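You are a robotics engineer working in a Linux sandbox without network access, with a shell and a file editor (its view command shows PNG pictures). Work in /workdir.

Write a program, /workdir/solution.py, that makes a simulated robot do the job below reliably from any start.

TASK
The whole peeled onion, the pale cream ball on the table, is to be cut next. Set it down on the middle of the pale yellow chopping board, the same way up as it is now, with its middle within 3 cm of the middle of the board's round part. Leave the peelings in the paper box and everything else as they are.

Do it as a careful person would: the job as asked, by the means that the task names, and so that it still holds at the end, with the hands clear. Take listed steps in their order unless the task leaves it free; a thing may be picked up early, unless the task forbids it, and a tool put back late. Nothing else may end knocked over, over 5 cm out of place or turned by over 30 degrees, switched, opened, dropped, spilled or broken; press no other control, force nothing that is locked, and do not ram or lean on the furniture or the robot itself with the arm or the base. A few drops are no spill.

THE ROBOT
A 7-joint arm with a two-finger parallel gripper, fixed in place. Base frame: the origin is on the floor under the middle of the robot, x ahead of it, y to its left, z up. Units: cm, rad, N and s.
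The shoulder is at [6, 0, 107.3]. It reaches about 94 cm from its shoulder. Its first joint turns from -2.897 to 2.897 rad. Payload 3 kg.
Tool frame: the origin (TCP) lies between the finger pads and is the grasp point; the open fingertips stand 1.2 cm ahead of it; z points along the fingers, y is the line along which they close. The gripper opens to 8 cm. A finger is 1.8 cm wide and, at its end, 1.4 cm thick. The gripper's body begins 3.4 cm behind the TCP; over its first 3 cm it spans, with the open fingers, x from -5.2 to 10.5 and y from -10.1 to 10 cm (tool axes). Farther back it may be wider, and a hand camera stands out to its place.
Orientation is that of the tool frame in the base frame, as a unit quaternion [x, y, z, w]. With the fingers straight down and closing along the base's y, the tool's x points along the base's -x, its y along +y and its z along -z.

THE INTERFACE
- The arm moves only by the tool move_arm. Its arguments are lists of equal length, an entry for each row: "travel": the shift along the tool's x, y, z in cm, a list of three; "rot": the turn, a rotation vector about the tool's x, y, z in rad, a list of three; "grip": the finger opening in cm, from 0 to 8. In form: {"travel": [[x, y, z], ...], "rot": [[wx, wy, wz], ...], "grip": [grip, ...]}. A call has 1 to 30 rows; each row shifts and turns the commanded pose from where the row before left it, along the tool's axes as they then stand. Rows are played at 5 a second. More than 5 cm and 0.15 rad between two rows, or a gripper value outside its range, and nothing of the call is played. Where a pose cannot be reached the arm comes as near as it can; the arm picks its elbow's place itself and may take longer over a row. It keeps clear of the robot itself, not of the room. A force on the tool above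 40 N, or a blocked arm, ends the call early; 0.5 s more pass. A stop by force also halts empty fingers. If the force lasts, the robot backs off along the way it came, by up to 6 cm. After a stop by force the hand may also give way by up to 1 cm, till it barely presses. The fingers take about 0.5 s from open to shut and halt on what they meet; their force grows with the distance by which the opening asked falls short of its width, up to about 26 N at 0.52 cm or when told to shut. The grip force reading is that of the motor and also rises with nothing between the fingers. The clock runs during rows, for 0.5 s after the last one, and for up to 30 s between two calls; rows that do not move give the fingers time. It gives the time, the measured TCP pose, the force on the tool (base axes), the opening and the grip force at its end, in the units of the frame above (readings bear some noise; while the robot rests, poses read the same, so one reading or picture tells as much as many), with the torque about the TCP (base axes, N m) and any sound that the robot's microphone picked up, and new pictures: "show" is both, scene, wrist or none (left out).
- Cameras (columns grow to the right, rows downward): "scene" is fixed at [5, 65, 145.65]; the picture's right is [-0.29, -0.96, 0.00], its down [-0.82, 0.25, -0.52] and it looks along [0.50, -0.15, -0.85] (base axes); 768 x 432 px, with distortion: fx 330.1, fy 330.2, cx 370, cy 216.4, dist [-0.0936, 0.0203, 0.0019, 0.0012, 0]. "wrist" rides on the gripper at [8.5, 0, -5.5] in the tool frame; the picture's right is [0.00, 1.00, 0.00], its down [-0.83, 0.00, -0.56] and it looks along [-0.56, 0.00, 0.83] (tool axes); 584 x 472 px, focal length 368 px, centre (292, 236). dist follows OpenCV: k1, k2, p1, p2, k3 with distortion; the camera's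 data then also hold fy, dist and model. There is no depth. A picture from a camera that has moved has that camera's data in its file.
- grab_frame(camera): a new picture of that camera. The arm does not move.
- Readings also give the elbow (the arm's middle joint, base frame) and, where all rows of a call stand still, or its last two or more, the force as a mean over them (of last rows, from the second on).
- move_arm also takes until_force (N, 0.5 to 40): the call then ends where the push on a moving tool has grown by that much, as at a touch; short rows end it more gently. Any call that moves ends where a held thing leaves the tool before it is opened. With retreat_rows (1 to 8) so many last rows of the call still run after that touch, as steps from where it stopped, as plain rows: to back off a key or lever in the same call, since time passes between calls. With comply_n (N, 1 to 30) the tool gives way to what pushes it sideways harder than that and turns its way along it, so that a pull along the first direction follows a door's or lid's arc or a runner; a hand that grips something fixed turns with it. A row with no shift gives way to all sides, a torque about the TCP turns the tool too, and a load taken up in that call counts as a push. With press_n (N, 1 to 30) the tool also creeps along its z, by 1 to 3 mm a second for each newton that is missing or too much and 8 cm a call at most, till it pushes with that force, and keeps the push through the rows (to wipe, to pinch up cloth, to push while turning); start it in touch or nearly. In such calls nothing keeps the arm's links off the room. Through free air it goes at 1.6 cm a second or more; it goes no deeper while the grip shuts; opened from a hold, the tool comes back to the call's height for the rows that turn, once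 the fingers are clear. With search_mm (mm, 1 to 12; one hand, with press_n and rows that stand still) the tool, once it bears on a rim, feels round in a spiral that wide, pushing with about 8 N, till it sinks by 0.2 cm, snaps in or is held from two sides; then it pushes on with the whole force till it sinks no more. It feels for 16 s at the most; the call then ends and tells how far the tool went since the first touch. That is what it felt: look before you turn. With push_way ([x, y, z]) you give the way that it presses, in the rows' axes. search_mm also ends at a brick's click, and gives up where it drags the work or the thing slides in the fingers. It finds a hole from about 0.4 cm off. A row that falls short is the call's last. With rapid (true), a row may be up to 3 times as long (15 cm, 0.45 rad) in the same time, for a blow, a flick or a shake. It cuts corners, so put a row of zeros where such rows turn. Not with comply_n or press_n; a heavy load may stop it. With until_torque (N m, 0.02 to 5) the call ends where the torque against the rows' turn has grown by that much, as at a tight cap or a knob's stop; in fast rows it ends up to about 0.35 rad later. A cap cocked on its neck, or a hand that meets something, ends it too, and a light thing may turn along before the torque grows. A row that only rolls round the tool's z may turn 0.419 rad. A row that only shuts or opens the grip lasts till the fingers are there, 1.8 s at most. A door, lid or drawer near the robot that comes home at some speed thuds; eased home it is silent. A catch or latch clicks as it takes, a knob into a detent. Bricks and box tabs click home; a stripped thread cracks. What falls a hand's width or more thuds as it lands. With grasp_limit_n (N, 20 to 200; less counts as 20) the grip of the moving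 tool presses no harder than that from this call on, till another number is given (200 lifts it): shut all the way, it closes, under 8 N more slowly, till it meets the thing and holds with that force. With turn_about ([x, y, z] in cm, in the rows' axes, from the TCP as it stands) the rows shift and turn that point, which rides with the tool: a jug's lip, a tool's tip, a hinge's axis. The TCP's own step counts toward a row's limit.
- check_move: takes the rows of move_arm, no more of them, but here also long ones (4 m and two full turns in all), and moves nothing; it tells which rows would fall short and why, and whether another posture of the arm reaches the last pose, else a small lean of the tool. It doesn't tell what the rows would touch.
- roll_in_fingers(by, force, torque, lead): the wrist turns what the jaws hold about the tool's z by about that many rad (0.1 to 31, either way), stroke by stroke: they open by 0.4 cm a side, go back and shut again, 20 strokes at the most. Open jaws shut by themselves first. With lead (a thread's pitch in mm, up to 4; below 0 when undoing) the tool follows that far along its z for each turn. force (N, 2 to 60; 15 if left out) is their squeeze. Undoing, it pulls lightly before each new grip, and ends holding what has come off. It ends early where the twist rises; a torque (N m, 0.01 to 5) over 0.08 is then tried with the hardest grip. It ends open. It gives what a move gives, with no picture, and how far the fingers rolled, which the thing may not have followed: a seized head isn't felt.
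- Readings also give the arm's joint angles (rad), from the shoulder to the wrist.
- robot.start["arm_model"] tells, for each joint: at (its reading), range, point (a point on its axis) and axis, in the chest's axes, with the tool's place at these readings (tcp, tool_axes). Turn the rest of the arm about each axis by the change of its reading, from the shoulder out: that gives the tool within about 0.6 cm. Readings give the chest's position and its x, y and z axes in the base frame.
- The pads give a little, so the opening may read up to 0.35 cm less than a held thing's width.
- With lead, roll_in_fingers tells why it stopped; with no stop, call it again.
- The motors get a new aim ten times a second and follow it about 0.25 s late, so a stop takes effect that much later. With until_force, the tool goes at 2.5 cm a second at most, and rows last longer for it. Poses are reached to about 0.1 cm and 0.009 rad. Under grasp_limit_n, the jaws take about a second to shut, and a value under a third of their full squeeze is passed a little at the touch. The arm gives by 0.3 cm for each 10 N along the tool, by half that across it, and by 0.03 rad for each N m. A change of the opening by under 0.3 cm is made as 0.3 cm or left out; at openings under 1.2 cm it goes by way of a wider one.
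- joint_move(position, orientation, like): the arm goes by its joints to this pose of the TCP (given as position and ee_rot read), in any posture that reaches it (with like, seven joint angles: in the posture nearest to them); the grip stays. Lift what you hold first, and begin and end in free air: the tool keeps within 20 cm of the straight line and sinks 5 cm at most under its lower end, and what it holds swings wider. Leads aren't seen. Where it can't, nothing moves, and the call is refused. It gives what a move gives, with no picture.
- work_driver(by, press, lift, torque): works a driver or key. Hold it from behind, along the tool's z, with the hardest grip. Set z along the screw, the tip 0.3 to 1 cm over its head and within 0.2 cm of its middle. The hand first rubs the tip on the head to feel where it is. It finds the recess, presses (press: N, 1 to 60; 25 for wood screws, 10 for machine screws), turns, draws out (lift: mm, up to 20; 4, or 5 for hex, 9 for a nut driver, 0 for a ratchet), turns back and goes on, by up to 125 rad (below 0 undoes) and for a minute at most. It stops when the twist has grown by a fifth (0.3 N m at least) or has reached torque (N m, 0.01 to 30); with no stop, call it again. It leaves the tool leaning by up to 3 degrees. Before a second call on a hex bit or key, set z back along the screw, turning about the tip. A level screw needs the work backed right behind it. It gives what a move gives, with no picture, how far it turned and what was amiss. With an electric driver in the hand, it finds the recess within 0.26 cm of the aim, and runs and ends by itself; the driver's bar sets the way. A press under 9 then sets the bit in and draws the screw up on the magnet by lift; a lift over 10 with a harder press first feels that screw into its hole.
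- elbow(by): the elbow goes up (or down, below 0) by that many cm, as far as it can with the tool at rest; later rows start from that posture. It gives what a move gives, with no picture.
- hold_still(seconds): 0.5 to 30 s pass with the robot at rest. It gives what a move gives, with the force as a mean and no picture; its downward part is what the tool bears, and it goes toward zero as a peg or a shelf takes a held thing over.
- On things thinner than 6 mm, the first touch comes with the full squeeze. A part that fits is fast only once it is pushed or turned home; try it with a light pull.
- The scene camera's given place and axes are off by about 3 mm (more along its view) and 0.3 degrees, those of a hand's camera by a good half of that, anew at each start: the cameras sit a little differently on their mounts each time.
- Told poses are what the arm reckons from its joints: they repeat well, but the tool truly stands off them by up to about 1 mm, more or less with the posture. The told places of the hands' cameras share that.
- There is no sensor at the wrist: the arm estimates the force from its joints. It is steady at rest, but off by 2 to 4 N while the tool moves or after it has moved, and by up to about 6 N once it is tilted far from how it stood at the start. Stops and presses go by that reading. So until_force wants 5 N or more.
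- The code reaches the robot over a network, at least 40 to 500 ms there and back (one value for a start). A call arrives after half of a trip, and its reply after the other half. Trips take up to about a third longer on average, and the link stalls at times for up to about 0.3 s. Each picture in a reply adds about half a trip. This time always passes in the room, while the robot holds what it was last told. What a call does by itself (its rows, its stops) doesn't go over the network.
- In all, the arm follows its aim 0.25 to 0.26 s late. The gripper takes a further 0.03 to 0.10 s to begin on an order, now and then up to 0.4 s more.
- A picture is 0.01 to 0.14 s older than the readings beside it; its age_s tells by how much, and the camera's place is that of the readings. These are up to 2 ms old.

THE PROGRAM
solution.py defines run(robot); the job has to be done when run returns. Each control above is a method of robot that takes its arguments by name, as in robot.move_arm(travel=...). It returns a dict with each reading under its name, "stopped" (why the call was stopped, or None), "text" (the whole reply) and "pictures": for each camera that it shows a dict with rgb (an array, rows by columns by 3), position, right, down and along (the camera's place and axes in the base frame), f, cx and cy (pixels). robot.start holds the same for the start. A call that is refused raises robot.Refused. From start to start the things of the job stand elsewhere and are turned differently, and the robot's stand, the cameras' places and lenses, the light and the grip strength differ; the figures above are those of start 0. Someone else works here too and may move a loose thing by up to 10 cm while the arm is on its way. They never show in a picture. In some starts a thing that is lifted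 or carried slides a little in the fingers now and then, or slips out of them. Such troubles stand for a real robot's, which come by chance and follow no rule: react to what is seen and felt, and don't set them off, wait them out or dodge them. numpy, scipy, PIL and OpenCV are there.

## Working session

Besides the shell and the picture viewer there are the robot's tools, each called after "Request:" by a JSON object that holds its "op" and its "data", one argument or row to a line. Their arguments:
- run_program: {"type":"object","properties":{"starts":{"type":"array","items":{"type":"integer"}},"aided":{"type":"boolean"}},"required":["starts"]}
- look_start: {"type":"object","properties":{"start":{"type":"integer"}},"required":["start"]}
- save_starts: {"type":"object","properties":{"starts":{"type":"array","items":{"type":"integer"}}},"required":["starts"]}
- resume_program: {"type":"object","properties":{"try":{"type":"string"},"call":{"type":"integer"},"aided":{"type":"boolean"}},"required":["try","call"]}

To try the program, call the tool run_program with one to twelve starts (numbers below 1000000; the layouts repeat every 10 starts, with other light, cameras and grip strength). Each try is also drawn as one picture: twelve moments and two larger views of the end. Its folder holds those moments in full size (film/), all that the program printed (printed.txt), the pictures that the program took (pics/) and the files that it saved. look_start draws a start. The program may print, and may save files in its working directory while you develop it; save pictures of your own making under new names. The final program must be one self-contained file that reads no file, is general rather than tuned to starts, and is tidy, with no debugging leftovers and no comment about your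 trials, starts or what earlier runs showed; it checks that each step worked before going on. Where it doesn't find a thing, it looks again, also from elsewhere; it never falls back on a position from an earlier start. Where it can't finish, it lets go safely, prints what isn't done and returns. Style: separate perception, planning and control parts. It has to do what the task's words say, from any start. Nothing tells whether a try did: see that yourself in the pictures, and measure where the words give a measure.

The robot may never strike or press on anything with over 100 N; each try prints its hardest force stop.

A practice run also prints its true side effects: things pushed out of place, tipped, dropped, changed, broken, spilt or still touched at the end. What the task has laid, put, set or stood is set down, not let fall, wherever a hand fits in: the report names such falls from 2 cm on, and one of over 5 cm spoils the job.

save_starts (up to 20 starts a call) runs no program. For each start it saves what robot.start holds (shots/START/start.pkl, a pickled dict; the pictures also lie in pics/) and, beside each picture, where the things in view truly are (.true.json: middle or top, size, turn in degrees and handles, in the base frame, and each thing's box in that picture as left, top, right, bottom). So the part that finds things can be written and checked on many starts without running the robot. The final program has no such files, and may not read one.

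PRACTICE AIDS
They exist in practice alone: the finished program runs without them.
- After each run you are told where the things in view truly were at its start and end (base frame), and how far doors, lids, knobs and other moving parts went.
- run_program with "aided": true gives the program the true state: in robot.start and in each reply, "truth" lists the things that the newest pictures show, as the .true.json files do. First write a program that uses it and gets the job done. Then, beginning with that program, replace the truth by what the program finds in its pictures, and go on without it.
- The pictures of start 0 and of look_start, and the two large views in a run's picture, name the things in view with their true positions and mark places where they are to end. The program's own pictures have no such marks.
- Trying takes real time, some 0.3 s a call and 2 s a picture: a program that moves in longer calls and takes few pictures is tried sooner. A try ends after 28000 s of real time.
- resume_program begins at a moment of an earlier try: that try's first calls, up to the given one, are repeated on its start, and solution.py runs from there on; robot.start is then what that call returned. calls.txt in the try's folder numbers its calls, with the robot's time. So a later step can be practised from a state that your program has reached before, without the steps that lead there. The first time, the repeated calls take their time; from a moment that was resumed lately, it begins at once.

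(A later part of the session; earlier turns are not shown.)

Request:
{"op": "run_program", "data": {
  "starts": [1,2,3,5,6,7,8,9,13,18],
  "aided": true
}}

```text
start 1: the program ran to its end; ended at 61 s after 25 calls; force stops 0; side effects: none; picture: runs/003_start1/film.png
truly, at the start (base frame, cm): peeled onion middle [35.9, 61.0, 74.9], turned -152.0 degrees; bamboo chopping board top [16.5, 70.0, 73.0], turned -135.0 degrees
truly, at the end (base frame, cm): peeled onion middle [16.5, 70.0, 75.9], turned -162.0 degrees; bamboo chopping board middle [16.4, 68.5, 72.5], turned -109.0 degrees; carrot peeling middle [20.7, 83.8, 74.3], turned -134.0 degrees; carrot peeling middle [21.8, 84.0, 74.6], turned -131.0 degrees; onion skin middle [22.8, 85.8, 74.4], turned -135.0 degrees; curry plate middle [-6.4, 79.2, 74.2], turned -135.0 degrees; onion skin middle [25.3, 86.1, 75.1], turned -139.0 degrees; onion skin middle [18.3, 88.3, 73.7], turned -135.0 degrees; outer onion layer middle [19.8, 87.3, 75.1], turned -135.0 degrees; folded paper box middle [23.8, 89.4, 74.0], turned -146.0 degrees; spoon middle [7.1, 95.5, 72.9], turned -130.0 degrees; onion end middle [26.2, 94.2, 73.2], turned 65.0 degrees
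truly, parts that move: upper handle of the garlic press turns from 0 (shut) to 125 (open) degrees: -0 at the start, -0 to -0 on the way, -0 at the end
052, 0.836, 0.824]
elbow: [18.21, 28.1, 118.69]
joints allow a turn about the tool's z of: [1.571, -4.887]
chest position: [0.0, -0.02, 107.29]
chest axes: [[1.0, 0.0, 0.0001], [0.0, 1.0, 0.0003], [-0.0001, -0.0003, 1.0]]
stopped in row 5: the held thing left the tool; the commanded pose is now the measured one
grip None [33.7, 68.33, 78.79] None [-1.1, 0.0, -0.8] 7.97 0.0 29.9
     [([33.9, 69.1, 74.9], -165.0, 0), ([16.5, 70.0, 73.0], -135.0, None)]
up [33.7  68.33 84.79] [33.64, 68.29, 84.3] None [0.3, 1.3, -0.5] 7.97 0.1 31.6
     [([33.9, 69.1, 74.9], -165.0, 0), ([16.5, 70.0, 73.0], -135.0, None)]
f1 [35.82 69.87 90.44] [35.83, 69.86, 90.44] None [2.6, -0.4, -0.2] 7.97 0.1 33.3
     [([33.9, 69.1, 74.9], -165.0, 0), ([16.5, 70.0, 73.0], -135.0, None)]
f2 [13.2  63.27 95.21] [13.11, 63.35, 95.17] None [1.0, -1.0, -3.0] 7.97 0.0 35.9
     [([33.9, 69.1, 74.9], -165.0, 0), ([16.5, 70.0, 73.0], -135.0, None)]
hover [33.9 69.1 80.9] [33.89, 69.06, 80.89] None [2.1, 0.7, -2.8] 7.97 0.0 38.8
     [([33.9, 69.1, 74.9], -165.0, 0), ([16.5, 70.0, 73.0], -135.0, None)]
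down [33.9 69.1 75.1] [33.92, 69.12, 75.1] None [0.7, 0.7, -1.2] 7.97 0.0 42.3
     [([33.9, 69.1, 74.9], -165.0, 0), ([16.5, 70.0, 73.0], -135.0, None)]
grip None [33.92, 69.12, 75.1] None [-0.2, 0.7, -0.5] 7.0 35.4 44.2
     [([33.9, 69.1, 74.9], -165.0, 0), ([16.5, 70.0, 73.0], -135.0, None)]
lift [33.9 69.1 78.1] [33.91, 69.16, 78.09] None [0.5, -0.9, -2.2] 7.0 34.8 46.2
     [([33.9, 69.2, 77.9], -165.0, 0), ([16.5, 70.0, 73.0], -135.0, None)]
carry [16.5 70.  78.1] [16.47, 69.93, 78.14] None [0.8, -0.1, -5.2] 7.0 34.8 49.4
     [([16.4, 69.9, 77.9], -164.0, 0)]
carry2 [16.5 70.  78.1] [16.5, 70.03, 78.11] None [1.6, -1.0, -4.1] 7.0 35.6 50.9
     [([16.5, 70.0, 77.9], -165.0, 0)]
set [16.5 70.  75.4] [16.58, 69.99, 76.13] stopped in row 6: the force on the tool changed by as much as was asked; the commanded pose now lies on the row's line, as far along as the tool got [2.2, 1.0, -0.8] 7.0 34.8 53.0
     [([16.5, 70.0, 75.9], -162.0, 0)]
grip None [16.58, 69.98, 76.13] None [2.2, 0.4, -0.3] 8.0 0.1 54.9
     [([16.5, 70.0, 75.9], -162.0, 0)]
up [16.58 69.98 82.13] [16.58, 70.0, 82.09] None [2.1, 0.5, -1.8] 8.0 0.1 56.5
     [([16.5, 70.0, 75.9], -162.0, 0)]
f1 [18.5  70.54 91.44] [18.42, 70.56, 91.51] None [0.8, 0.3, -2.4] 8.0 0.0 58.3
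     [([16.5, 70.0, 75.9], -162.0, 0)]
f2 [13.2  63.27 95.21] [13.19, 63.34, 95.14] None [0.1, 1.8, -2.4] 8.0 0.1 60.9
     [([16.5, 70.0, 75.9], -162.0, 0)]

start 2: the program ran to its end; ended at 31 s after 15 calls; force stops 0; side effects: none; picture: runs/003_start2/film.png
truly, at the start (base frame, cm): peeled onion middle [31.5, 53.5, 74.9], turned 37.0 degrees; bamboo chopping board top [23.5, 77.1, 73.0], turned -135.0 degrees; bamboo chopping board middle [23.5, 75.6, 72.5], turned -109.0 degrees
truly, at the end (base frame, cm): peeled onion middle [23.6, 77.1, 75.9], turned 36.0 degrees; bamboo chopping board top [23.5, 77.1, 73.0], turned -135.0 degrees; bamboo chopping board middle [23.5, 75.6, 72.5], turned -109.0 degrees; carrot peeling middle [27.7, 90.9, 74.3], turned -134.0 degrees; carrot peeling middle [28.9, 91.1, 74.6], turned -131.0 degrees; onion skin middle [29.8, 92.9, 74.4], turned -135.0 degrees; onion skin middle [32.3, 93.2, 75.1], turned -139.0 degrees; curry plate middle [0.7, 86.3, 74.2], turned -135.0 degrees; onion skin middle [25.3, 95.4, 73.7], turned -135.0 degrees; outer onion layer middle [26.9, 94.3, 75.1], turned -135.0 degrees; folded paper box middle [30.8, 96.5, 74.0], turned -146.0 degrees; spoon middle [14.1, 102.5, 72.9], turned -130.0 degrees; onion end middle [33.2, 101.3, 73.2], turned 65.0 degrees
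start None [9.62, 53.23, 105.44] None [0.0, 0.0, 0.0] 7.99 0.0 0.0
     [([31.5, 53.5, 74.9], 37.0, 0), ([23.5, 77.1, 73.0], -135.0, None)]
board [19.84 69.43 96.94] [19.89, 69.47, 96.97] None [1.1, -1.5, 0.6] 7.99 0.1 2.6
     [([31.5, 53.5, 74.9], 37.0, 0), ([23.5, 77.1, 73.0], -135.0, None)]
v1 [32.39 55.37 90.44] [32.31, 55.29, 90.51] None [-0.6, -1.1, 0.7] 7.99 0.0 4.6
     [([31.5, 53.5, 74.9], 37.0, 0), ([23.5, 77.1, 73.0], -135.0, None)]
v2 [29.61 54.33 90.44] [29.62, 54.4, 90.37] None [0.6, 0.5, 0.5] 7.99 0.1 7.8
     [([31.5, 53.5, 74.9], 37.0, 0), ([23.5, 77.1, 73.0], -135.0, None)]
v3 [33.15 54.74 90.44] [33.15, 54.77, 90.31] None [0.4, 0.5, 1.0] 7.99 0.0 11.6
     [([31.5, 53.5, 74.9], 37.0, 0), ([23.5, 77.1, 73.0], -135.0, None)]
hover [31.5 53.5 80.9] [31.51, 53.45, 80.88] None [0.7, 0.0, -0.1] 7.99 0.1 13.1
     [([31.5, 53.5, 74.9], 37.0, 0), ([23.5, 77.1, 73.0], -135.0, None)]
down [31.5 53.5 75.1] [31.47, 53.52, 75.15] None [1.2, 0.1, 1.3] 7.99 0.0 16.0
     [([31.5, 53.5, 74.9], 37.0, 0), ([23.5, 77.1, 73.0], -135.0, None)]
grip None [31.5, 53.49, 75.14] None [1.0, 0.8, 2.2] 7.02 30.4 17.4
     [([31.5, 53.4, 74.9], 36.0, 0), ([23.5, 77.1, 73.0], -135.0, None)]
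lift [31.5 53.5 78.1] [31.44, 53.46, 78.15] None [0.1, 0.3, -1.8] 7.02 30.0 18.8
     [([31.5, 53.4, 77.9], 36.0, 1), ([23.5, 77.1, 73.0], -135.0, None)]
carry [23.5 77.1 78.1] [23.43, 77.1, 78.13] None [-0.1, -0.6, -1.3] 7.02 29.7 22.4
     [([23.5, 77.1, 77.9], 37.0, 0)]
carry2 [23.5 77.1 78.1] [23.45, 77.1, 78.1] None [0.9, -0.4, -1.7] 7.02 30.1 23.4
     [([23.5, 77.1, 77.8], 37.0, 0)]
set [23.5 77.1 75.4] [23.55, 77.1, 76.16] stopped in row 6: the force on the tool changed by as much as was asked; the commanded pose now lies on the row's line, as far along as the tool got [1.5, -1.3, 1.2] 7.02 30.1 25.3
     [([23.6, 77.1, 75.9], 36.0, 0), ([23.5, 77.1, 73.0], -135.0, None)]
grip None [23.55, 77.11, 76.16] None [1.6, -1.4, 1.3] 7.99 0.1 26.7
     [([23.6, 77.1, 75.9], 36.0, 0), ([23.5, 77.1, 73.0], -135.0, None)]
up [23.55 77.11 82.16] [23.52, 77.07, 82.18] None [0.1, 0.9, 0.1] 7.99 0.0 28.1
     [([23.6, 77.1, 75.9], 36.0, 0)]
f1 [25.25 78.34 91.44] [25.26, 78.26, 91.41] None [-1.9, 0.7, 2.1] 7.99 0.1 29.5
     [([23.6, 77.1, 75.9], 36.0, 0)]
f2 [20.27 70.33 95.21] [20.3, 70.33, 95.25] None [-0.6, 0.3, 2.1] 7.99 0.0 31.3
     [([23.6, 77.1, 75.9], 36.0, 0), ([23.5, 77.1, 73.0], -135.0, None)]

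start 3: the program ran to its end; ended at 37 s after 15 calls; force stops 0; side effects: none; picture: runs/003_start3/film.png
truly, at the start (base frame, cm): peeled onion middle [5.6, 52.7, 74.9], turned -51.0 degrees; bamboo chopping board top [12.9, 73.5, 73.0], turned -135.0 degrees; curry plate middle [-9.9, 82.7, 74.2], turned -135.0 degrees
truly, at the end (base frame, cm): peeled onion middle [12.9, 73.6, 75.9], turned -51.0 degrees; bamboo chopping board top [12.9, 73.5, 73.0], turned -135.0 degrees; bamboo chopping board middle [12.9, 72.1, 72.5], turned -109.0 degrees; carrot peeling middle [18.3, 87.5, 74.6], turned -131.0 degrees; onion skin middle [19.2, 89.4, 74.4], turned -135.0 degrees; onion skin middle [21.7, 89.6, 75.1], turned -139.0 degrees; outer onion layer middle [16.3, 90.8, 75.1], turned -135.0 degrees; onion skin middle [14.7, 91.9, 73.7], turned -135.0 degrees; curry plate middle [-9.9, 82.7, 74.2], turned -135.0 degrees; folded paper box middle [20.2, 92.9, 74.0], turned -146.0 degrees; spoon middle [3.5, 99.0, 72.9], turned -130.0 degrees; onion end middle [22.6, 97.7, 73.2], turned 65.0 degrees; garlic skin middle [39.4, 92.1, 72.6], turned -125.0 degrees; garlic clove in its skin middle [40.5, 91.4, 72.7], turned -125.0 degrees
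truly, parts that move: upper handle of the garlic press turns from 0 (shut) to 125 (open) degrees: -0 at the start, -0 to -0 on the way, -0 at the end
start None [-19.25, 50.48, 101.48] None [0.0, 0.0, 0.0] 8.01 0.1 0.0
     [([5.6, 52.7, 74.9], -51.0, 0), ([12.9, 73.5, 73.0], -135.0, None)]
board [12.96 65.   96.94] [12.99, 65.03, 96.94] None [-0.2, 1.1, -1.0] 8.01 0.1 3.3
     [([5.6, 52.7, 74.9], -51.0, 0), ([12.9, 73.5, 73.0], -135.0, None)]
v1 [ 5.58 54.77 90.44] [5.48, 54.75, 90.46] None [-0.9, 0.8, 0.4] 8.01 0.1 5.6
     [([5.6, 52.7, 74.9], -51.0, 0), ([12.9, 73.5, 73.0], -135.0, None)]
v2 [ 3.53 52.62 90.44] [3.54, 52.62, 90.4] None [-0.1, -0.2, -0.6] 8.01 0.0 9.3
     [([5.6, 52.7, 74.9], -51.0, 0), ([12.9, 73.5, 73.0], -135.0, None)]
v3 [ 4.3  54.31 90.44] [4.29, 54.33, 90.48] None [-0.1, -0.2, -0.8] 8.01 0.1 11.9
     [([5.6, 52.7, 74.9], -51.0, 0), ([12.9, 73.5, 73.0], -135.0, None)]
hover [ 5.6 52.7 80.9] [5.58, 52.74, 80.91] None [-0.7, 0.0, -0.2] 8.01 0.1 13.8
     [([5.6, 52.7, 74.9], -51.0, 0), ([12.9, 73.5, 73.0], -135.0, None)]
down [ 5.6 52.7 75.1] [5.61, 52.65, 75.08] None [-0.1, 1.1, 0.3] 8.01 0.0 17.4
     [([5.6, 52.7, 74.9], -51.0, 0), ([12.9, 73.5, 73.0], -135.0, None)]
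grip None [5.6, 52.64, 75.1] None [-0.2, 0.9, 0.3] 7.0 37.3 19.2
     [([5.6, 52.7, 74.9], -51.0, 0), ([12.9, 73.5, 73.0], -135.0, None)]
lift [ 5.6 52.7 78.1] [5.61, 52.71, 78.09] None [-1.3, -0.6, -2.0] 7.0 36.6 21.3
     [([5.6, 52.8, 77.9], -52.0, 1), ([12.9, 73.5, 73.0], -135.0, None)]
carry [12.9 73.5 78.1] [12.84, 73.51, 78.09] None [0.4, -0.1, -2.1] 7.0 36.9 25.2
     [([12.9, 73.6, 77.8], -51.0, 0)]
carry2 [12.9 73.5 78.1] [12.95, 73.53, 78.04] None [-0.2, 0.2, -2.0] 7.0 37.4 26.8
     [([13.0, 73.6, 77.8], -51.0, 0)]
set [12.9 73.5 75.4] [12.84, 73.59, 76.18] stopped in row 6: the force on the tool changed by as much as was asked; the commanded pose now lies on the row's line, as far along as the tool got [0.1, 0.4, -1.4] 7.0 37.2 29.0
     [([12.9, 73.6, 75.9], -51.0, 1)]
grip None [12.87, 73.51, 76.23] None [0.3, 0.1, 0.6] 8.01 0.0 30.9
     [([12.9, 73.6, 75.9], -51.0, 1)]
up [12.87 73.51 82.23] [12.87, 73.47, 82.19] None [-1.0, 0.3, 0.2] 8.01 0.1 32.5
     [([12.9, 73.6, 75.9], -51.0, 1)]
f1 [11.6  75.21 91.44] [11.54, 75.23, 91.45] None [0.8, -1.2, 0.8] 8.01 0.0 34.5
     [([12.9, 73.6, 75.9], -51.0, 1)]
f2 [12.96 66.   95.21] [13.02, 66.01, 95.15] None [0.4, -0.5, -1.4] 8.01 0.0 36.7
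     [([12.9, 73.6, 75.9], -51.0, 1), ([12.9, 73.5, 73.0], -135.0, None)]

start 5: the program ran to its end; ended at 33 s after 15 calls; force stops 0; side effects: none; picture: runs/003_start5/film.png
truly, at the start (base frame, cm): peeled onion middle [19.3, 45.2, 74.9], turned -95.0 degrees; bamboo chopping board top [16.4, 70.0, 73.0], turned -135.0 degrees
truly, at the end (base frame, cm): peeled onion middle [16.4, 70.0, 75.9], turned -95.0 degrees; bamboo chopping board middle [16.4, 68.5, 72.5], turned -109.0 degrees; carrot peeling middle [20.7, 83.8, 74.3], turned -134.0 degrees; onion skin middle [22.8, 85.8, 74.4], turned -135.0 degrees; onion skin middle [25.3, 86.1, 75.1], turned -139.0 degrees; onion skin middle [18.3, 88.3, 73.7], turned -135.0 degrees; outer onion layer middle [19.8, 87.3, 75.1], turned -135.0 degrees; curry plate middle [-6.4, 79.2, 74.2], turned -135.0 degrees; folded paper box middle [23.8, 89.4, 74.0], turned -146.0 degrees; onion end middle [29.0, 89.7, 72.6], turned -115.0 degrees; spoon middle [7.1, 95.5, 72.9], turned -130.0 degrees; onion end middle [26.1, 94.2, 73.2], turned 65.0 degrees; garlic skin middle [43.0, 88.5, 72.6], turned -125.0 degrees
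start None [38.06, 30.07, 99.67] None [0.0, 0.0, 0.0] 8.0 0.0 0.0
     [([19.3, 45.2, 74.9], -95.0, 0), ([16.4, 70.0, 73.0], -135.0, None)]
board [14.   61.85 96.94] [13.96, 61.85, 96.98] None [-0.1, -0.3, 0.2] 8.0 0.1 3.2
     [([19.3, 45.2, 74.9], -95.0, 0), ([16.4, 70.0, 73.0], -135.0, None)]
v1 [19.88 47.18 90.44] [19.97, 47.15, 90.52] None [-0.1, -1.1, 1.9] 8.0 0.2 5.2
     [([19.3, 45.2, 74.9], -95.0, 0), ([16.4, 70.0, 73.0], -135.0, None)]
v2 [17.3  45.73 90.44] [17.29, 45.84, 90.37] None [1.8, 0.0, -0.5] 8.0 0.0 8.7
     [([19.3, 45.2, 74.9], -95.0, 0), ([16.4, 70.0, 73.0], -135.0, None)]
v3 [19.48 47.26 90.44] [19.45, 47.22, 90.45] None [-0.3, -1.5, -0.9] 8.0 0.1 11.8
     [([19.3, 45.2, 74.9], -95.0, 0), ([16.4, 70.0, 73.0], -135.0, None)]
hover [19.3 45.2 80.9] [19.26, 45.2, 80.87] None [-2.1, -1.3, 0.7] 8.0 0.0 13.5
     [([19.3, 45.2, 74.9], -95.0, 0), ([16.4, 70.0, 73.0], -135.0, None)]
down [19.3 45.2 75.1] [19.39, 45.2, 75.15] None [-0.8, 0.8, 1.2] 8.0 0.0 16.6
     [([19.3, 45.2, 74.9], -95.0, 0), ([16.4, 70.0, 73.0], -135.0, None)]
grip None [19.39, 45.2, 75.16] None [-0.5, 0.6, 1.2] 7.0 40.5 18.3
     [([19.4, 45.2, 74.9], -95.0, 0), ([16.4, 70.0, 73.0], -135.0, None)]
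lift [19.3 45.2 78.1] [19.23, 45.24, 78.04] None [-1.2, -0.3, -3.1] 7.0 40.5 19.9
     [([19.2, 45.2, 77.8], -95.0, 0), ([16.4, 70.0, 73.0], -135.0, None)]
carry [16.4 70.  78.1] [16.5, 70.02, 78.21] None [-0.4, -2.0, -1.6] 7.0 40.5 23.6
     [([16.5, 70.0, 77.9], -95.0, 1)]
carry2 [16.4 70.  78.1] [16.39, 69.97, 78.07] None [0.5, -0.7, -1.2] 7.0 41.0 24.9
     [([16.4, 69.9, 77.8], -95.0, 1)]
set [16.4 70.  75.4] [16.44, 70.07, 76.16] stopped in row 6: the force on the tool changed by as much as was asked; the commanded pose now lies on the row's line, as far along as the tool got [-0.9, -2.2, 2.6] 7.0 41.0 26.8
     [([16.4, 70.0, 75.9], -95.0, 0)]
grip None [16.44, 70.06, 76.16] None [-1.4, -0.9, 1.5] 8.0 0.0 28.4
     [([16.4, 70.0, 75.9], -95.0, 0)]
up [16.44 70.06 82.16] [16.4, 70.01, 82.14] None [-1.6, -1.5, -0.9] 8.0 0.1 29.9
     [([16.4, 70.0, 75.9], -95.0, 0)]
f1 [16.58 72.06 91.44] [16.61, 72.09, 91.49] None [-0.9, -0.6, -0.2] 8.0 0.1 31.5
     [([16.4, 70.0, 75.9], -95.0, 0)]
f2 [14.28 62.81 95.21] [14.27, 62.83, 95.19] None [-1.1, -0.2, -0.2] 8.0 0.1 33.1
     [([16.4, 70.0, 75.9], -95.0, 0)]

start 6: the program ran to its end; ended at 34 s after 15 calls; force stops 0; side effects: none; picture: runs/003_start6/film.png
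truly, at the start (base frame, cm): peeled onion middle [17.5, 47.9, 74.9], turned 117.0 degrees; bamboo chopping board top [20.0, 73.5, 73.0], turned -135.0 degrees; bamboo chopping board middle [20.0, 72.1, 72.5], turned -109.0 degrees
truly, at the end (base frame, cm): peeled onion middle [20.1, 73.6, 75.9], turned 117.0 degrees; bamboo chopping board middle [20.0, 72.1, 72.5], turned -109.0 degrees; carrot peeling middle [24.2, 87.4, 74.3], turned -134.0 degrees; onion skin middle [26.3, 89.4, 74.4], turned -135.0 degrees; onion skin middle [28.8, 89.6, 75.1], turned -139.0 degrees; outer onion layer middle [23.4, 90.8, 75.1], turned -135.0 degrees; onion skin middle [21.8, 91.9, 73.7], turned -135.0 degrees; curry plate middle [-2.8, 82.7, 74.2], turned -135.0 degrees; folded paper box middle [27.3, 92.9, 74.0], turned -146.0 degrees; spoon middle [10.6, 99.0, 72.9], turned -130.0 degrees; onion end middle [29.7, 97.7, 73.2], turned 65.0 degrees; garlic skin middle [46.5, 92.1, 72.6], turned -125.0 degrees; garlic clove in its skin middle [47.6, 91.4, 72.7], turned -125.0 degrees
start None [8.03, 41.48, 102.29] None [0.0, 0.0, 0.0] 8.0 0.1 0.0
     [([17.5, 47.9, 74.9], 117.0, 0), ([20.0, 73.5, 73.0], -135.0, None)]
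board [18.02 65.23 96.94] [18.05, 65.21, 96.9] None [-0.4, 0.7, -1.8] 8.0 0.0 2.9
     [([17.5, 47.9, 74.9], 117.0, 0), ([20.0, 73.5, 73.0], -135.0, None)]
v1 [17.98 49.91 90.44] [17.93, 49.89, 90.52] None [0.5, 1.4, -0.9] 8.0 0.0 5.0
     [([17.5, 47.9, 74.9], 117.0, 0), ([20.0, 73.5, 73.0], -135.0, None)]
v2 [15.48 48.32 90.44] [15.47, 48.36, 90.36] None [1.6, 0.0, 0.8] 8.0 0.0 8.4
     [([17.5, 47.9, 74.9], 117.0, 0), ([20.0, 73.5, 73.0], -135.0, None)]
v3 [16.56 49.74 90.44] [16.61, 49.75, 90.49] None [0.8, -1.4, -1.6] 8.0 0.1 10.9
     [([17.5, 47.9, 74.9], 117.0, 0), ([20.0, 73.5, 73.0], -135.0, None)]
hover [17.5 47.9 80.9] [17.42, 47.92, 80.84] None [1.1, -0.8, 0.1] 8.0 0.1 12.6
     [([17.5, 47.9, 74.9], 117.0, 0), ([20.0, 73.5, 73.0], -135.0, None)]
down [17.5 47.9 75.1] [17.55, 47.9, 75.08] None [0.2, 0.2, 1.7] 8.0 0.0 15.8
     [([17.5, 47.9, 74.9], 117.0, 0), ([20.0, 73.5, 73.0], -135.0, None)]
grip None [17.54, 47.89, 75.08] None [0.5, 0.1, 1.8] 7.02 30.8 17.5
     [([17.5, 47.9, 74.9], 117.0, 0), ([20.0, 73.5, 73.0], -135.0, None)]
lift [17.5 47.9 78.1] [17.5, 47.96, 78.13] None [1.4, -0.4, -2.7] 7.02 31.0 19.4
     [([17.5, 48.0, 77.9], 117.0, 1), ([20.0, 73.5, 73.0], -135.0, None)]
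carry [20.  73.5 78.1] [20.04, 73.38, 78.13] None [0.2, -1.4, -2.2] 7.02 30.9 23.2
     [([20.0, 73.4, 77.9], 116.0, 1)]
carry2 [20.  73.5 78.1] [19.92, 73.51, 78.1] None [0.9, -2.6, -2.8] 7.02 31.0 24.6
     [([19.9, 73.6, 77.9], 117.0, 1)]
set [20.  73.5 75.4] [20.04, 73.55, 76.08] stopped in row 6: the force on the tool changed by as much as was asked; the commanded pose now lies on the row's line, as far along as the tool got [-0.4, 0.8, 0.9] 7.02 30.8 26.8
     [([20.0, 73.6, 75.9], 117.0, 1), ([20.0, 73.5, 73.0], -135.0, None)]
grip None [20.09, 73.48, 76.11] None [0.4, 0.1, 0.0] 8.0 0.1 28.4
     [([20.1, 73.6, 75.9], 117.0, 0), ([20.0, 73.5, 73.0], -135.0, None)]
up [20.09 73.48 82.11] [20.08, 73.5, 82.13] None [0.4, -1.5, -0.4] 8.0 0.1 30.0
     [([20.1, 73.6, 75.9], 117.0, 0)]
f1 [19.16 75.44 91.44] [19.16, 75.4, 91.43] None [2.4, -0.1, -0.8] 8.0 0.1 31.7
     [([20.1, 73.6, 75.9], 117.0, 0)]
f2 [18.25 66.21 95.21] [18.33, 66.21, 95.19] None [-0.6, 0.3, 1.3] 8.0 0.1 33.9
     [([20.1, 73.6, 75.9], 117.0, 0)]

start 7: the program ran to its end; ended at 33 s after 15 calls; force stops 0; side effects: none; picture: runs/003_start7/film.png
truly, at the start (base frame, cm): peeled onion middle [23.0, 46.4, 74.9], turned 106.0 degrees; bamboo chopping board top [20.0, 73.5, 73.0], turned -135.0 degrees; bamboo chopping board middle [19.9, 72.1, 72.5], turned -109.0 degrees; curry plate middle [-2.8, 82.7, 74.2], turned -135.0 degrees
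truly, at the end (base frame, cm): peeled onion middle [19.9, 73.5, 75.9], turned 106.0 degrees; bamboo chopping board middle [19.9, 72.1, 72.5], turned -109.0 degrees; carrot peeling middle [24.2, 87.4, 74.3], turned -134.0 degrees; carrot peeling middle [25.3, 87.5, 74.6], turned -131.0 degrees; onion skin middle [26.3, 89.4, 74.4], turned -135.0 degrees; onion skin middle [28.8, 89.6, 75.1], turned -139.0 degrees; onion skin middle [21.8, 91.9, 73.7], turned -135.0 degrees; curry plate middle [-2.8, 82.7, 74.2], turned -135.0 degrees; outer onion layer middle [23.4, 90.8, 75.1], turned -135.0 degrees; folded paper box middle [27.3, 92.9, 74.0], turned -146.0 degrees; onion end middle [32.5, 93.3, 72.6], turned -115.0 degrees; spoon middle [10.6, 99.0, 72.9], turned -130.0 degrees; onion end middle [29.7, 97.7, 73.2], turned 65.0 degrees
start None [8.18, 51.61, 96.92] None [0.0, 0.0, 0.0] 8.0 0.0 0.0
     [([23.0, 46.4, 74.9], 106.0, 0), ([20.0, 73.5, 73.0], -135.0, None)]
board [17.08 65.52 96.94] [17.07, 65.53, 96.91] None [-0.7, -1.1, -1.6] 8.0 0.0 2.6
     [([23.0, 46.4, 74.9], 106.0, 0), ([20.0, 73.5, 73.0], -135.0, None)]
v1 [23.71 48.34 90.44] [23.7, 48.31, 90.37] None [-1.2, 1.8, -0.9] 8.0 0.0 4.8
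     [([23.0, 46.4, 74.9], 106.0, 0), ([20.0, 73.5, 73.0], -135.0, None)]
v2 [21.04 47.05 90.44] [21.01, 47.13, 90.48] None [1.6, 1.0, -3.1] 8.0 0.0 8.2
     [([23.0, 46.4, 74.9], 106.0, 0), ([20.0, 73.5, 73.0], -135.0, None)]
v3 [22.43 48.39 90.44] [22.45, 48.36, 90.36] None [-0.5, -1.2, -0.4] 8.0 0.1 10.6
     [([23.0, 46.4, 74.9], 106.0, 0), ([20.0, 73.5, 73.0], -135.0, None)]
hover [23.  46.4 80.9] [23.02, 46.43, 80.89] None [-0.3, -0.9, 0.4] 8.0 0.0 12.2
     [([23.0, 46.4, 74.9], 106.0, 0), ([20.0, 73.5, 73.0], -135.0, None)]
down [23.  46.4 75.1] [23.05, 46.45, 75.11] None [0.0, -1.4, -0.6] 8.0 0.0 15.4
     [([23.0, 46.4, 74.9], 106.0, 0), ([20.0, 73.5, 73.0], -135.0, None)]
grip None [23.04, 46.43, 75.1] None [-0.1, -1.4, -0.4] 7.03 24.1 17.0
     [([23.0, 46.4, 74.9], 106.0, 0), ([20.0, 73.5, 73.0], -135.0, None)]
lift [23.  46.4 78.1] [23.03, 46.39, 78.05] None [-1.3, -0.2, -4.1] 7.03 23.5 18.8
     [([22.9, 46.3, 77.8], 106.0, 1), ([20.0, 73.5, 73.0], -135.0, None)]
carry [20.  73.5 78.1] [19.82, 73.47, 77.99] None [0.3, -1.9, -2.1] 7.03 24.5 22.7
     [([19.7, 73.4, 77.8], 106.0, 1)]
carry2 [20.  73.5 78.1] [20.03, 73.52, 78.17] None [-0.1, -0.9, -1.9] 7.03 23.7 24.0
     [([19.9, 73.5, 77.9], 107.0, 1)]
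set [20.  73.5 75.4] [19.98, 73.61, 76.11] stopped in row 6: the force on the tool changed by as much as was asked; the commanded pose now lies on the row's line, as far along as the tool got [-0.3, -0.6, 0.0] 7.03 24.1 26.0
     [([19.9, 73.6, 75.9], 106.0, 1), ([20.0, 73.5, 73.0], -135.0, None)]
grip None [20.06, 73.53, 76.11] None [-0.7, 0.7, -0.9] 8.0 0.1 27.4
     [([19.9, 73.5, 75.9], 106.0, 0), ([20.0, 73.5, 73.0], -135.0, None)]
up [20.06 73.53 82.11] [19.99, 73.52, 82.08] None [0.9, -0.9, -0.7] 8.0 0.1 28.9
     [([19.9, 73.5, 75.9], 106.0, 0)]
f1 [19.33 75.49 91.44] [19.33, 75.52, 91.48] None [1.7, -2.3, -0.3] 8.0 0.2 30.5
     [([19.9, 73.5, 75.9], 106.0, 0)]
f2 [17.42 66.46 95.21] [17.51, 66.43, 95.23] None [-1.5, 0.2, -2.2] 8.0 0.1 32.5
     [([19.9, 73.5, 75.9], 106.0, 0)]

start 8: the program ran to its end; ended at 31 s after 15 calls; force stops 0; side effects: none; picture: runs/003_start8/film.png
truly, at the start (base frame, cm): peeled onion middle [31.0, 48.6, 74.9], turned 53.0 degrees; bamboo chopping board top [20.0, 66.5, 73.0], turned -135.0 degrees; bamboo chopping board middle [19.9, 65.0, 72.5], turned -109.0 degrees
truly, at the end (base frame, cm): peeled onion middle [20.0, 66.5, 75.9], turned 52.0 degrees; bamboo chopping board top [20.0, 66.5, 73.0], turned -135.0 degrees; bamboo chopping board middle [19.9, 65.0, 72.5], turned -109.0 degrees; carrot peeling middle [24.2, 80.3, 74.3], turned -134.0 degrees; carrot peeling middle [25.3, 80.5, 74.6], turned -131.0 degrees; onion skin middle [26.3, 82.3, 74.4], turned -135.0 degrees; curry plate middle [-2.8, 75.7, 74.2], turned -135.0 degrees; onion skin middle [28.8, 82.6, 75.1], turned -139.0 degrees; onion skin middle [21.8, 84.8, 73.7], turned -135.0 degrees; outer onion layer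 middle [23.4, 83.7, 75.1], turned -135.0 degrees; folded paper box middle [27.3, 85.9, 74.0], turned -146.0 degrees; spoon middle [10.6, 91.9, 72.9], turned -130.0 degrees; onion end middle [29.7, 90.7, 73.2], turned 65.0 degrees
start None [41.74, 37.28, 99.78] None [0.0, 0.0, 0.0] 8.0 0.0 0.0
     [([31.0, 48.6, 74.9], 53.0, 0), ([20.0, 66.5, 73.0], -135.0, None)]
board [16.11 58.94 96.94] [16.1, 58.89, 96.96] None [0.9, 2.1, 0.9] 8.0 0.0 2.8
     [([31.0, 48.6, 74.9], 53.0, 0), ([20.0, 66.5, 73.0], -135.0, None)]
v1 [31.95 50.44 90.44] [31.97, 50.47, 90.51] None [-0.6, -0.1, 1.5] 8.0 0.1 4.9
     [([31.0, 48.6, 74.9], 53.0, 0), ([20.0, 66.5, 73.0], -135.0, None)]
v2 [29.13 49.49 90.44] [29.13, 49.48, 90.31] None [-0.8, 0.6, -0.9] 8.0 0.1 8.1
     [([31.0, 48.6, 74.9], 53.0, 0), ([20.0, 66.5, 73.0], -135.0, None)]
v3 [32.24 50.25 90.44] [32.28, 50.35, 90.5] None [0.8, 1.0, 0.6] 8.0 0.1 11.6
     [([31.0, 48.6, 74.9], 53.0, 0), ([20.0, 66.5, 73.0], -135.0, None)]
hover [31.  48.6 80.9] [30.95, 48.55, 80.92] None [-0.3, 1.3, 0.5] 8.0 0.0 13.1
     [([31.0, 48.6, 74.9], 53.0, 0), ([20.0, 66.5, 73.0], -135.0, None)]
down [31.  48.6 75.1] [31.0, 48.59, 75.13] None [0.0, 1.7, 0.1] 8.0 0.2 16.2
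     [([31.0, 48.6, 74.9], 53.0, 0), ([20.0, 66.5, 73.0], -135.0, None)]
grip None [31.0, 48.57, 75.12] None [0.2, 2.1, 0.2] 7.02 23.1 17.6
     [([31.0, 48.6, 74.9], 53.0, 0), ([20.0, 66.5, 73.0], -135.0, None)]
lift [31.  48.6 78.1] [31.02, 48.61, 78.05] None [-0.2, 1.6, -3.0] 7.02 22.9 19.1
     [([31.0, 48.6, 77.8], 53.0, 0), ([20.0, 66.5, 73.0], -135.0, None)]
carry [20.  66.5 78.1] [20.05, 66.52, 78.05] None [-0.6, 1.2, -0.8] 7.02 23.7 22.2
     [([20.1, 66.6, 77.8], 52.0, 0)]
carry2 [20.  66.5 78.1] [20.03, 66.56, 78.14] None [0.1, 0.2, -1.7] 7.02 23.6 23.4
     [([20.1, 66.6, 77.9], 52.0, 0)]
set [20.  66.5 75.4] [19.97, 66.51, 76.11] stopped in row 6: the force on the tool changed by as much as was asked; the commanded pose now lies on the row's line, as far along as the tool got [0.6, 0.2, 0.3] 7.02 23.3 25.2
     [([20.0, 66.5, 75.9], 52.0, 0), ([20.0, 66.5, 73.0], -135.0, None)]
grip None [19.96, 66.51, 76.11] None [0.3, 0.4, 1.0] 8.0 0.1 26.6
     [([20.0, 66.5, 75.9], 52.0, 0), ([20.0, 66.5, 73.0], -135.0, None)]
up [19.96 66.51 82.11] [20.03, 66.52, 82.14] None [-0.4, 0.3, 0.2] 8.0 0.1 28.1
     [([20.0, 66.5, 75.9], 52.0, 0)]
f1 [21.24 68.15 91.44] [21.18, 68.19, 91.4] None [0.9, 1.1, -0.6] 8.0 0.0 29.5
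     [([20.0, 66.5, 75.9], 52.0, 0)]
f2 [16.57 59.83 95.21] [16.63, 59.83, 95.2] None [-1.5, 1.3, 1.1] 8.0 0.0 31.0
     [([20.0, 66.5, 75.9], 52.0, 0), ([20.0, 66.5, 73.0], -135.0, None)]

start 9: the program ran to its end; ended at 32 s after 15 calls; force stops 0; side effects: none; picture: runs/003_start9/film.png
truly, at the start (base frame, cm): peeled onion middle [31.0, 61.2, 74.9], turned 94.0 degrees; bamboo chopping board top [20.0, 80.6, 73.0], turned -135.0 degrees
truly, at the end (base frame, cm): peeled onion middle [20.3, 78.8, 75.9], turned 91.0 degrees; bamboo chopping board middle [20.0, 79.2, 72.5], turned -109.0 degrees; carrot peeling middle [24.2, 94.5, 74.3], turned -134.0 degrees; carrot peeling middle [25.3, 94.6, 74.6], turned -131.0 degrees; onion skin middle [26.3, 96.4, 74.4], turned -135.0 degrees; onion skin middle [28.8, 96.7, 75.1], turned -139.0 degrees; curry plate middle [-2.8, 89.8, 74.2], turned -135.0 degrees; onion skin middle [21.8, 98.9, 73.7], turned -135.0 degrees; outer onion layer middle [23.4, 97.9, 75.1], turned -135.0 degrees; folded paper box middle [27.3, 100.0, 74.0], turned -146.0 degrees; spoon middle [10.6, 106.1, 72.9], turned -130.0 degrees; onion end middle [29.7, 104.8, 73.2], turned 65.0 degrees
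start None [8.47, 40.51, 97.56] None [0.0, 0.0, 0.0] 8.0 0.0 0.0
     [([31.0, 61.2, 74.9], 94.0, 0), ([20.0, 80.6, 73.0], -135.0, None)]
board [16.79 72.73 96.94] [16.78, 72.72, 97.0] None [-1.4, -0.6, -0.6] 8.0 0.1 2.8
     [([31.0, 61.2, 74.9], 94.0, 0), ([20.0, 80.6, 73.0], -135.0, None)]
v1 [31.78 63.11 90.44] [31.8, 63.05, 90.49] None [-0.7, -0.1, -1.6] 8.0 0.0 5.1
     [([31.0, 61.2, 74.9], 94.0, 0), ([20.0, 80.6, 73.0], -135.0, None)]
v2 [29.06 61.93 90.44] [29.03, 61.96, 90.51] None [0.1, 0.0, -1.2] 8.0 0.1 8.4
     [([31.0, 61.2, 74.9], 94.0, 0), ([20.0, 80.6, 73.0], -135.0, None)]
v3 [30.86 63.26 90.44] [30.9, 63.28, 90.32] None [-0.6, -0.1, -0.4] 8.0 0.1 11.3
     [([31.0, 61.2, 74.9], 94.0, 0), ([20.0, 80.6, 73.0], -135.0, None)]
hover [31.  61.2 80.9] [31.01, 61.15, 80.96] None [-1.5, -0.5, -1.2] 8.0 0.2 12.9
     [([31.0, 61.2, 74.9], 94.0, 0), ([20.0, 80.6, 73.0], -135.0, None)]
down [31.  61.2 75.1] [31.05, 61.26, 75.02] None [-1.7, 0.3, -0.3] 8.0 0.0 16.1
     [([31.0, 61.2, 74.9], 94.0, 0), ([20.0, 80.6, 73.0], -135.0, None)]
grip None [31.04, 61.25, 75.03] None [-1.7, 0.4, -0.3] 7.02 21.3 17.7
     [([31.0, 61.2, 74.9], 94.0, 0), ([20.0, 80.6, 73.0], -135.0, None)]
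lift [31.  61.2 78.1] [31.01, 61.2, 78.16] None [-0.9, 0.1, -3.9] 7.02 21.4 19.5
     [([31.0, 61.1, 78.0], 94.0, 1), ([20.0, 80.6, 73.0], -135.0, None)]
carry [20.  80.6 78.1] [20.79, 78.89, 78.07] None [-0.7, 0.1, -2.6] 7.01 20.6 23.2
     [([20.8, 78.8, 77.8], 91.0, 1)]
carry2 [20.  80.6 78.1] [20.74, 78.92, 78.1] None [-0.6, 0.8, -1.4] 7.01 21.5 24.3
     [([20.7, 78.9, 77.8], 91.0, 1)]
set [20.  80.6 75.4] [20.74, 78.92, 78.0] None [-0.6, 0.5, -1.1] 7.01 21.1 25.1
     [([20.7, 78.9, 77.7], 91.0, 1)]
grip None [20.74, 78.92, 78.0] None [-0.4, 0.3, 0.6] 8.0 0.1 26.8
     [([20.3, 78.8, 75.9], 91.0, 2)]
up [20.74 78.92 84.  ] [20.68, 78.96, 83.97] None [-1.6, 0.0, -0.8] 8.0 0.0 28.3
     [([20.3, 78.8, 75.9], 91.0, 2)]
f1 [20.16 80.86 91.44] [20.47, 79.48, 86.67] None [-1.9, 0.5, -1.3] 8.0 0.2 29.6
     [([20.3, 78.8, 75.9], 91.0, 2)]
f2 [17.16 73.66 95.21] [17.19, 73.63, 95.24] None [-1.3, 1.0, -0.8] 8.0 0.1 31.6
     [([20.3, 78.8, 75.9], 91.0, 2)]

start 13: the program ran to its end; ended at 30 s after 15 calls; force stops 0; side effects: none; picture: runs/003_start13/film.png
truly, at the start (base frame, cm): peeled onion middle [5.6, 52.7, 74.9], turned -52.0 degrees; bamboo chopping board top [12.9, 73.5, 73.0], turned -135.0 degrees
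truly, at the end (base frame, cm): peeled onion middle [12.9, 73.5, 75.9], turned -52.0 degrees; bamboo chopping board middle [12.9, 72.1, 72.5], turned -109.0 degrees; carrot peeling middle [17.1, 87.4, 74.3], turned -134.0 degrees; carrot peeling middle [18.3, 87.5, 74.6], turned -131.0 degrees; onion skin middle [19.2, 89.4, 74.4], turned -135.0 degrees; onion skin middle [21.8, 89.6, 75.1], turned -139.0 degrees; outer onion layer middle [16.3, 90.8, 75.1], turned -135.0 degrees; onion skin middle [14.7, 91.9, 73.7], turned -135.0 degrees; curry plate middle [-9.9, 82.7, 74.2], turned -135.0 degrees; folded paper box middle [20.2, 92.9, 74.0], turned -146.0 degrees; spoon middle [3.5, 99.0, 72.9], turned -130.0 degrees; onion end middle [22.6, 97.7, 73.2], turned 65.0 degrees; garlic skin middle [39.5, 92.1, 72.6], turned -125.0 degrees; garlic clove in its skin middle [40.5, 91.4, 72.7], turned -125.0 degrees
truly, parts that move: upper handle of the garlic press turns from 0 (shut) to 125 (open) degrees: -0 at the start, -0 to -0 on the way, -0 at the end
start None [-11.18, 38.96, 96.72] None [0.0, 0.0, 0.0] 7.99 0.0 0.0
     [([5.6, 52.7, 74.9], -52.0, 0), ([12.9, 73.5, 73.0], -135.0, None)]
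board [12.96 65.   96.94] [12.96, 65.06, 96.99] None [1.5, -1.3, 0.0] 7.99 0.1 3.2
     [([5.6, 52.7, 74.9], -52.0, 0), ([12.9, 73.5, 73.0], -135.0, None)]
v1 [ 5.58 54.77 90.44] [5.52, 54.73, 90.36] None [-0.3, 0.5, -0.4] 7.99 0.1 5.0
     [([5.6, 52.7, 74.9], -52.0, 0), ([12.9, 73.5, 73.0], -135.0, None)]
v2 [ 3.53 52.62 90.44] [3.54, 52.63, 90.48] None [1.7, -0.4, 0.2] 7.99 0.2 8.3
     [([5.6, 52.7, 74.9], -52.0, 0), ([12.9, 73.5, 73.0], -135.0, None)]
v3 [ 4.33 54.33 90.44] [4.39, 54.31, 90.47] None [0.9, 1.0, 0.8] 7.99 0.0 10.5
     [([5.6, 52.7, 74.9], -52.0, 0), ([12.9, 73.5, 73.0], -135.0, None)]
hover [ 5.6 52.7 80.9] [5.58, 52.72, 80.86] None [2.2, -1.2, 1.2] 7.99 0.1 12.0
     [([5.6, 52.7, 74.9], -52.0, 0), ([12.9, 73.5, 73.0], -135.0, None)]
down [ 5.6 52.7 75.1] [5.6, 52.65, 75.14] None [0.7, 1.0, 0.0] 7.99 0.1 15.0
     [([5.6, 52.7, 74.9], -52.0, 0), ([12.9, 73.5, 73.0], -135.0, None)]
grip None [5.6, 52.62, 75.12] None [0.0, 1.1, -0.4] 7.0 36.0 16.4
     [([5.5, 52.6, 74.9], -51.0, 0), ([12.9, 73.5, 73.0], -135.0, None)]
lift [ 5.6 52.7 78.1] [5.6, 52.72, 78.09] None [2.4, 0.7, -1.2] 7.0 36.0 17.9
     [([5.5, 52.7, 77.8], -52.0, 0), ([12.9, 73.5, 73.0], -135.0, None)]
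carry [12.9 73.5 78.1] [13.04, 73.51, 78.07] None [1.9, -0.5, -1.2] 7.0 36.0 21.2
     [([13.0, 73.5, 77.8], -52.0, 0)]
carry2 [12.9 73.5 78.1] [12.9, 73.5, 78.13] None [1.1, -0.3, -0.1] 7.0 36.2 22.3
     [([12.8, 73.5, 77.9], -52.0, 0)]
set [12.9 73.5 75.4] [12.86, 73.54, 76.21] stopped in row 6: the force on the tool changed by as much as was asked; the commanded pose now lies on the row's line, as far along as the tool got [1.4, 0.4, 1.5] 7.0 36.1 24.2
     [([12.8, 73.5, 75.9], -52.0, 0)]
grip None [12.86, 73.54, 76.21] None [0.9, 0.4, 1.8] 7.99 0.1 25.6
     [([12.9, 73.5, 75.9], -52.0, 1)]
up [12.86 73.54 82.21] [12.87, 73.51, 82.22] None [2.3, -0.7, 1.3] 7.99 0.0 27.0
     [([12.9, 73.5, 75.9], -52.0, 1)]
f1 [11.63 75.13 91.44] [11.6, 75.16, 91.41] None [3.2, 0.0, -0.5] 7.99 0.0 28.5
     [([12.9, 73.5, 75.9], -52.0, 1)]
f2 [12.96 66.   95.21] [13.03, 65.98, 95.22] None [0.6, 1.7, 0.6] 7.99 0.0 30.3
     [([12.9, 73.5, 75.9], -52.0, 1)]

start 18: the program ran to its end; ended at 30 s after 15 calls; force stops 0; side effects: none; picture: runs/003_start18/film.png
truly, at the start (base frame, cm): peeled onion middle [31.0, 48.6, 74.9], turned 53.0 degrees; bamboo chopping board top [20.0, 66.5, 73.0], turned -135.0 degrees; bamboo chopping board middle [19.9, 65.0, 72.5], turned -109.0 degrees
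truly, at the end (base frame, cm): peeled onion middle [20.0, 66.4, 75.9], turned 52.0 degrees; bamboo chopping board middle [19.9, 65.0, 72.5], turned -109.0 degrees; carrot peeling middle [24.2, 80.3, 74.3], turned -134.0 degrees; carrot peeling middle [25.3, 80.5, 74.6], turned -131.0 degrees; onion skin middle [26.3, 82.3, 74.4], turned -135.0 degrees; curry plate middle [-2.8, 75.7, 74.2], turned -135.0 degrees; onion skin middle [28.8, 82.6, 75.1], turned -139.0 degrees; onion skin middle [21.8, 84.8, 73.7], turned -135.0 degrees; outer onion layer middle [23.4, 83.7, 75.1], turned -135.0 degrees; folded paper box middle [27.3, 85.9, 74.0], turned -146.0 degrees; spoon middle [10.6, 91.9, 72.9], turned -130.0 degrees; onion end middle [32.6, 86.2, 72.6], turned -115.0 degrees; onion end middle [29.7, 90.7, 73.2], turned 65.0 degrees
truly, parts that move: upper handle of the garlic press turns from 0 (shut) to 125 (open) degrees: -0 at the start, -0 to -0 on the way, -0 at the end
start None [19.67, 34.93, 99.65] None [0.0, 0.0, 0.0] 8.0 0.0 0.0
     [([31.0, 48.6, 74.9], 53.0, 0), ([20.0, 66.5, 73.0], -135.0, None)]
board [16.11 58.94 96.94] [16.07, 58.97, 96.93] None [1.8, -3.1, 0.4] 8.0 0.1 2.4
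     [([31.0, 48.6, 74.9], 53.0, 0), ([20.0, 66.5, 73.0], -135.0, None)]
v1 [31.95 50.44 90.44] [31.92, 50.33, 90.4] None [0.2, -0.4, -0.8] 8.0 0.0 4.3
     [([31.0, 48.6, 74.9], 53.0, 0), ([20.0, 66.5, 73.0], -135.0, None)]
v2 [29.13 49.49 90.44] [29.12, 49.49, 90.44] None [3.1, -1.1, -1.0] 8.0 0.0 7.5
     [([31.0, 48.6, 74.9], 53.0, 0), ([20.0, 66.5, 73.0], -135.0, None)]
v3 [32.24 50.25 90.44] [32.25, 50.28, 90.43] None [2.4, 0.4, 0.2] 8.0 0.1 10.9
     [([31.0, 48.6, 74.9], 53.0, 0), ([20.0, 66.5, 73.0], -135.0, None)]
hover [31.  48.6 80.9] [31.03, 48.59, 80.9] None [1.3, -0.5, 0.5] 8.0 0.0 12.3
     [([31.0, 48.6, 74.9], 53.0, 0), ([20.0, 66.5, 73.0], -135.0, None)]
down [31.  48.6 75.1] [30.96, 48.6, 75.02] None [0.2, 0.2, -0.3] 8.0 0.1 15.2
     [([31.0, 48.6, 74.9], 53.0, 0), ([20.0, 66.5, 73.0], -135.0, None)]
grip None [30.96, 48.57, 75.03] None [0.7, -0.1, 0.3] 7.02 23.8 16.6
     [([31.0, 48.6, 74.9], 53.0, 1), ([20.0, 66.5, 73.0], -135.0, None)]
lift [31.  48.6 78.1] [31.1, 48.66, 78.15] None [1.7, 1.2, -1.3] 7.02 23.6 18.2
     [([31.1, 48.7, 78.0], 52.0, 0), ([20.0, 66.5, 73.0], -135.0, None)]
carry [20.  66.5 78.1] [19.93, 66.48, 78.12] None [1.9, 1.0, -3.7] 7.02 23.6 21.2
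     [([20.0, 66.5, 78.0], 52.0, 1)]
carry2 [20.  66.5 78.1] [20.06, 66.5, 78.09] None [1.8, 0.4, -3.1] 7.02 24.0 22.2
     [([20.1, 66.5, 77.9], 52.0, 1)]
set [20.  66.5 75.4] [19.95, 66.44, 76.06] stopped in row 6: the force on the tool changed by as much as was asked; the commanded pose now lies on the row's line, as far along as the tool got [-1.4, -1.3, 0.1] 7.02 24.3 24.0
     [([20.0, 66.5, 75.9], 52.0, 1)]
grip None [19.95, 66.44, 76.06] None [-1.4, -1.0, -0.6] 8.0 0.2 25.4
     [([20.0, 66.4, 75.9], 52.0, 0)]
up [19.95 66.44 82.06] [19.97, 66.47, 82.08] None [0.6, -1.4, 0.1] 8.0 0.0 26.7
     [([20.0, 66.4, 75.9], 52.0, 0)]
f1 [21.24 68.05 91.44] [21.22, 68.05, 91.44] None [1.2, -1.6, 0.1] 8.0 0.0 28.1
     [([20.0, 66.4, 75.9], 52.0, 0)]
f2 [16.57 59.83 95.21] [16.56, 59.76, 95.15] None [0.9, -0.8, 0.0] 8.0 0.0 29.5
     [([20.0, 66.4, 75.9], 52.0, 0)]
```

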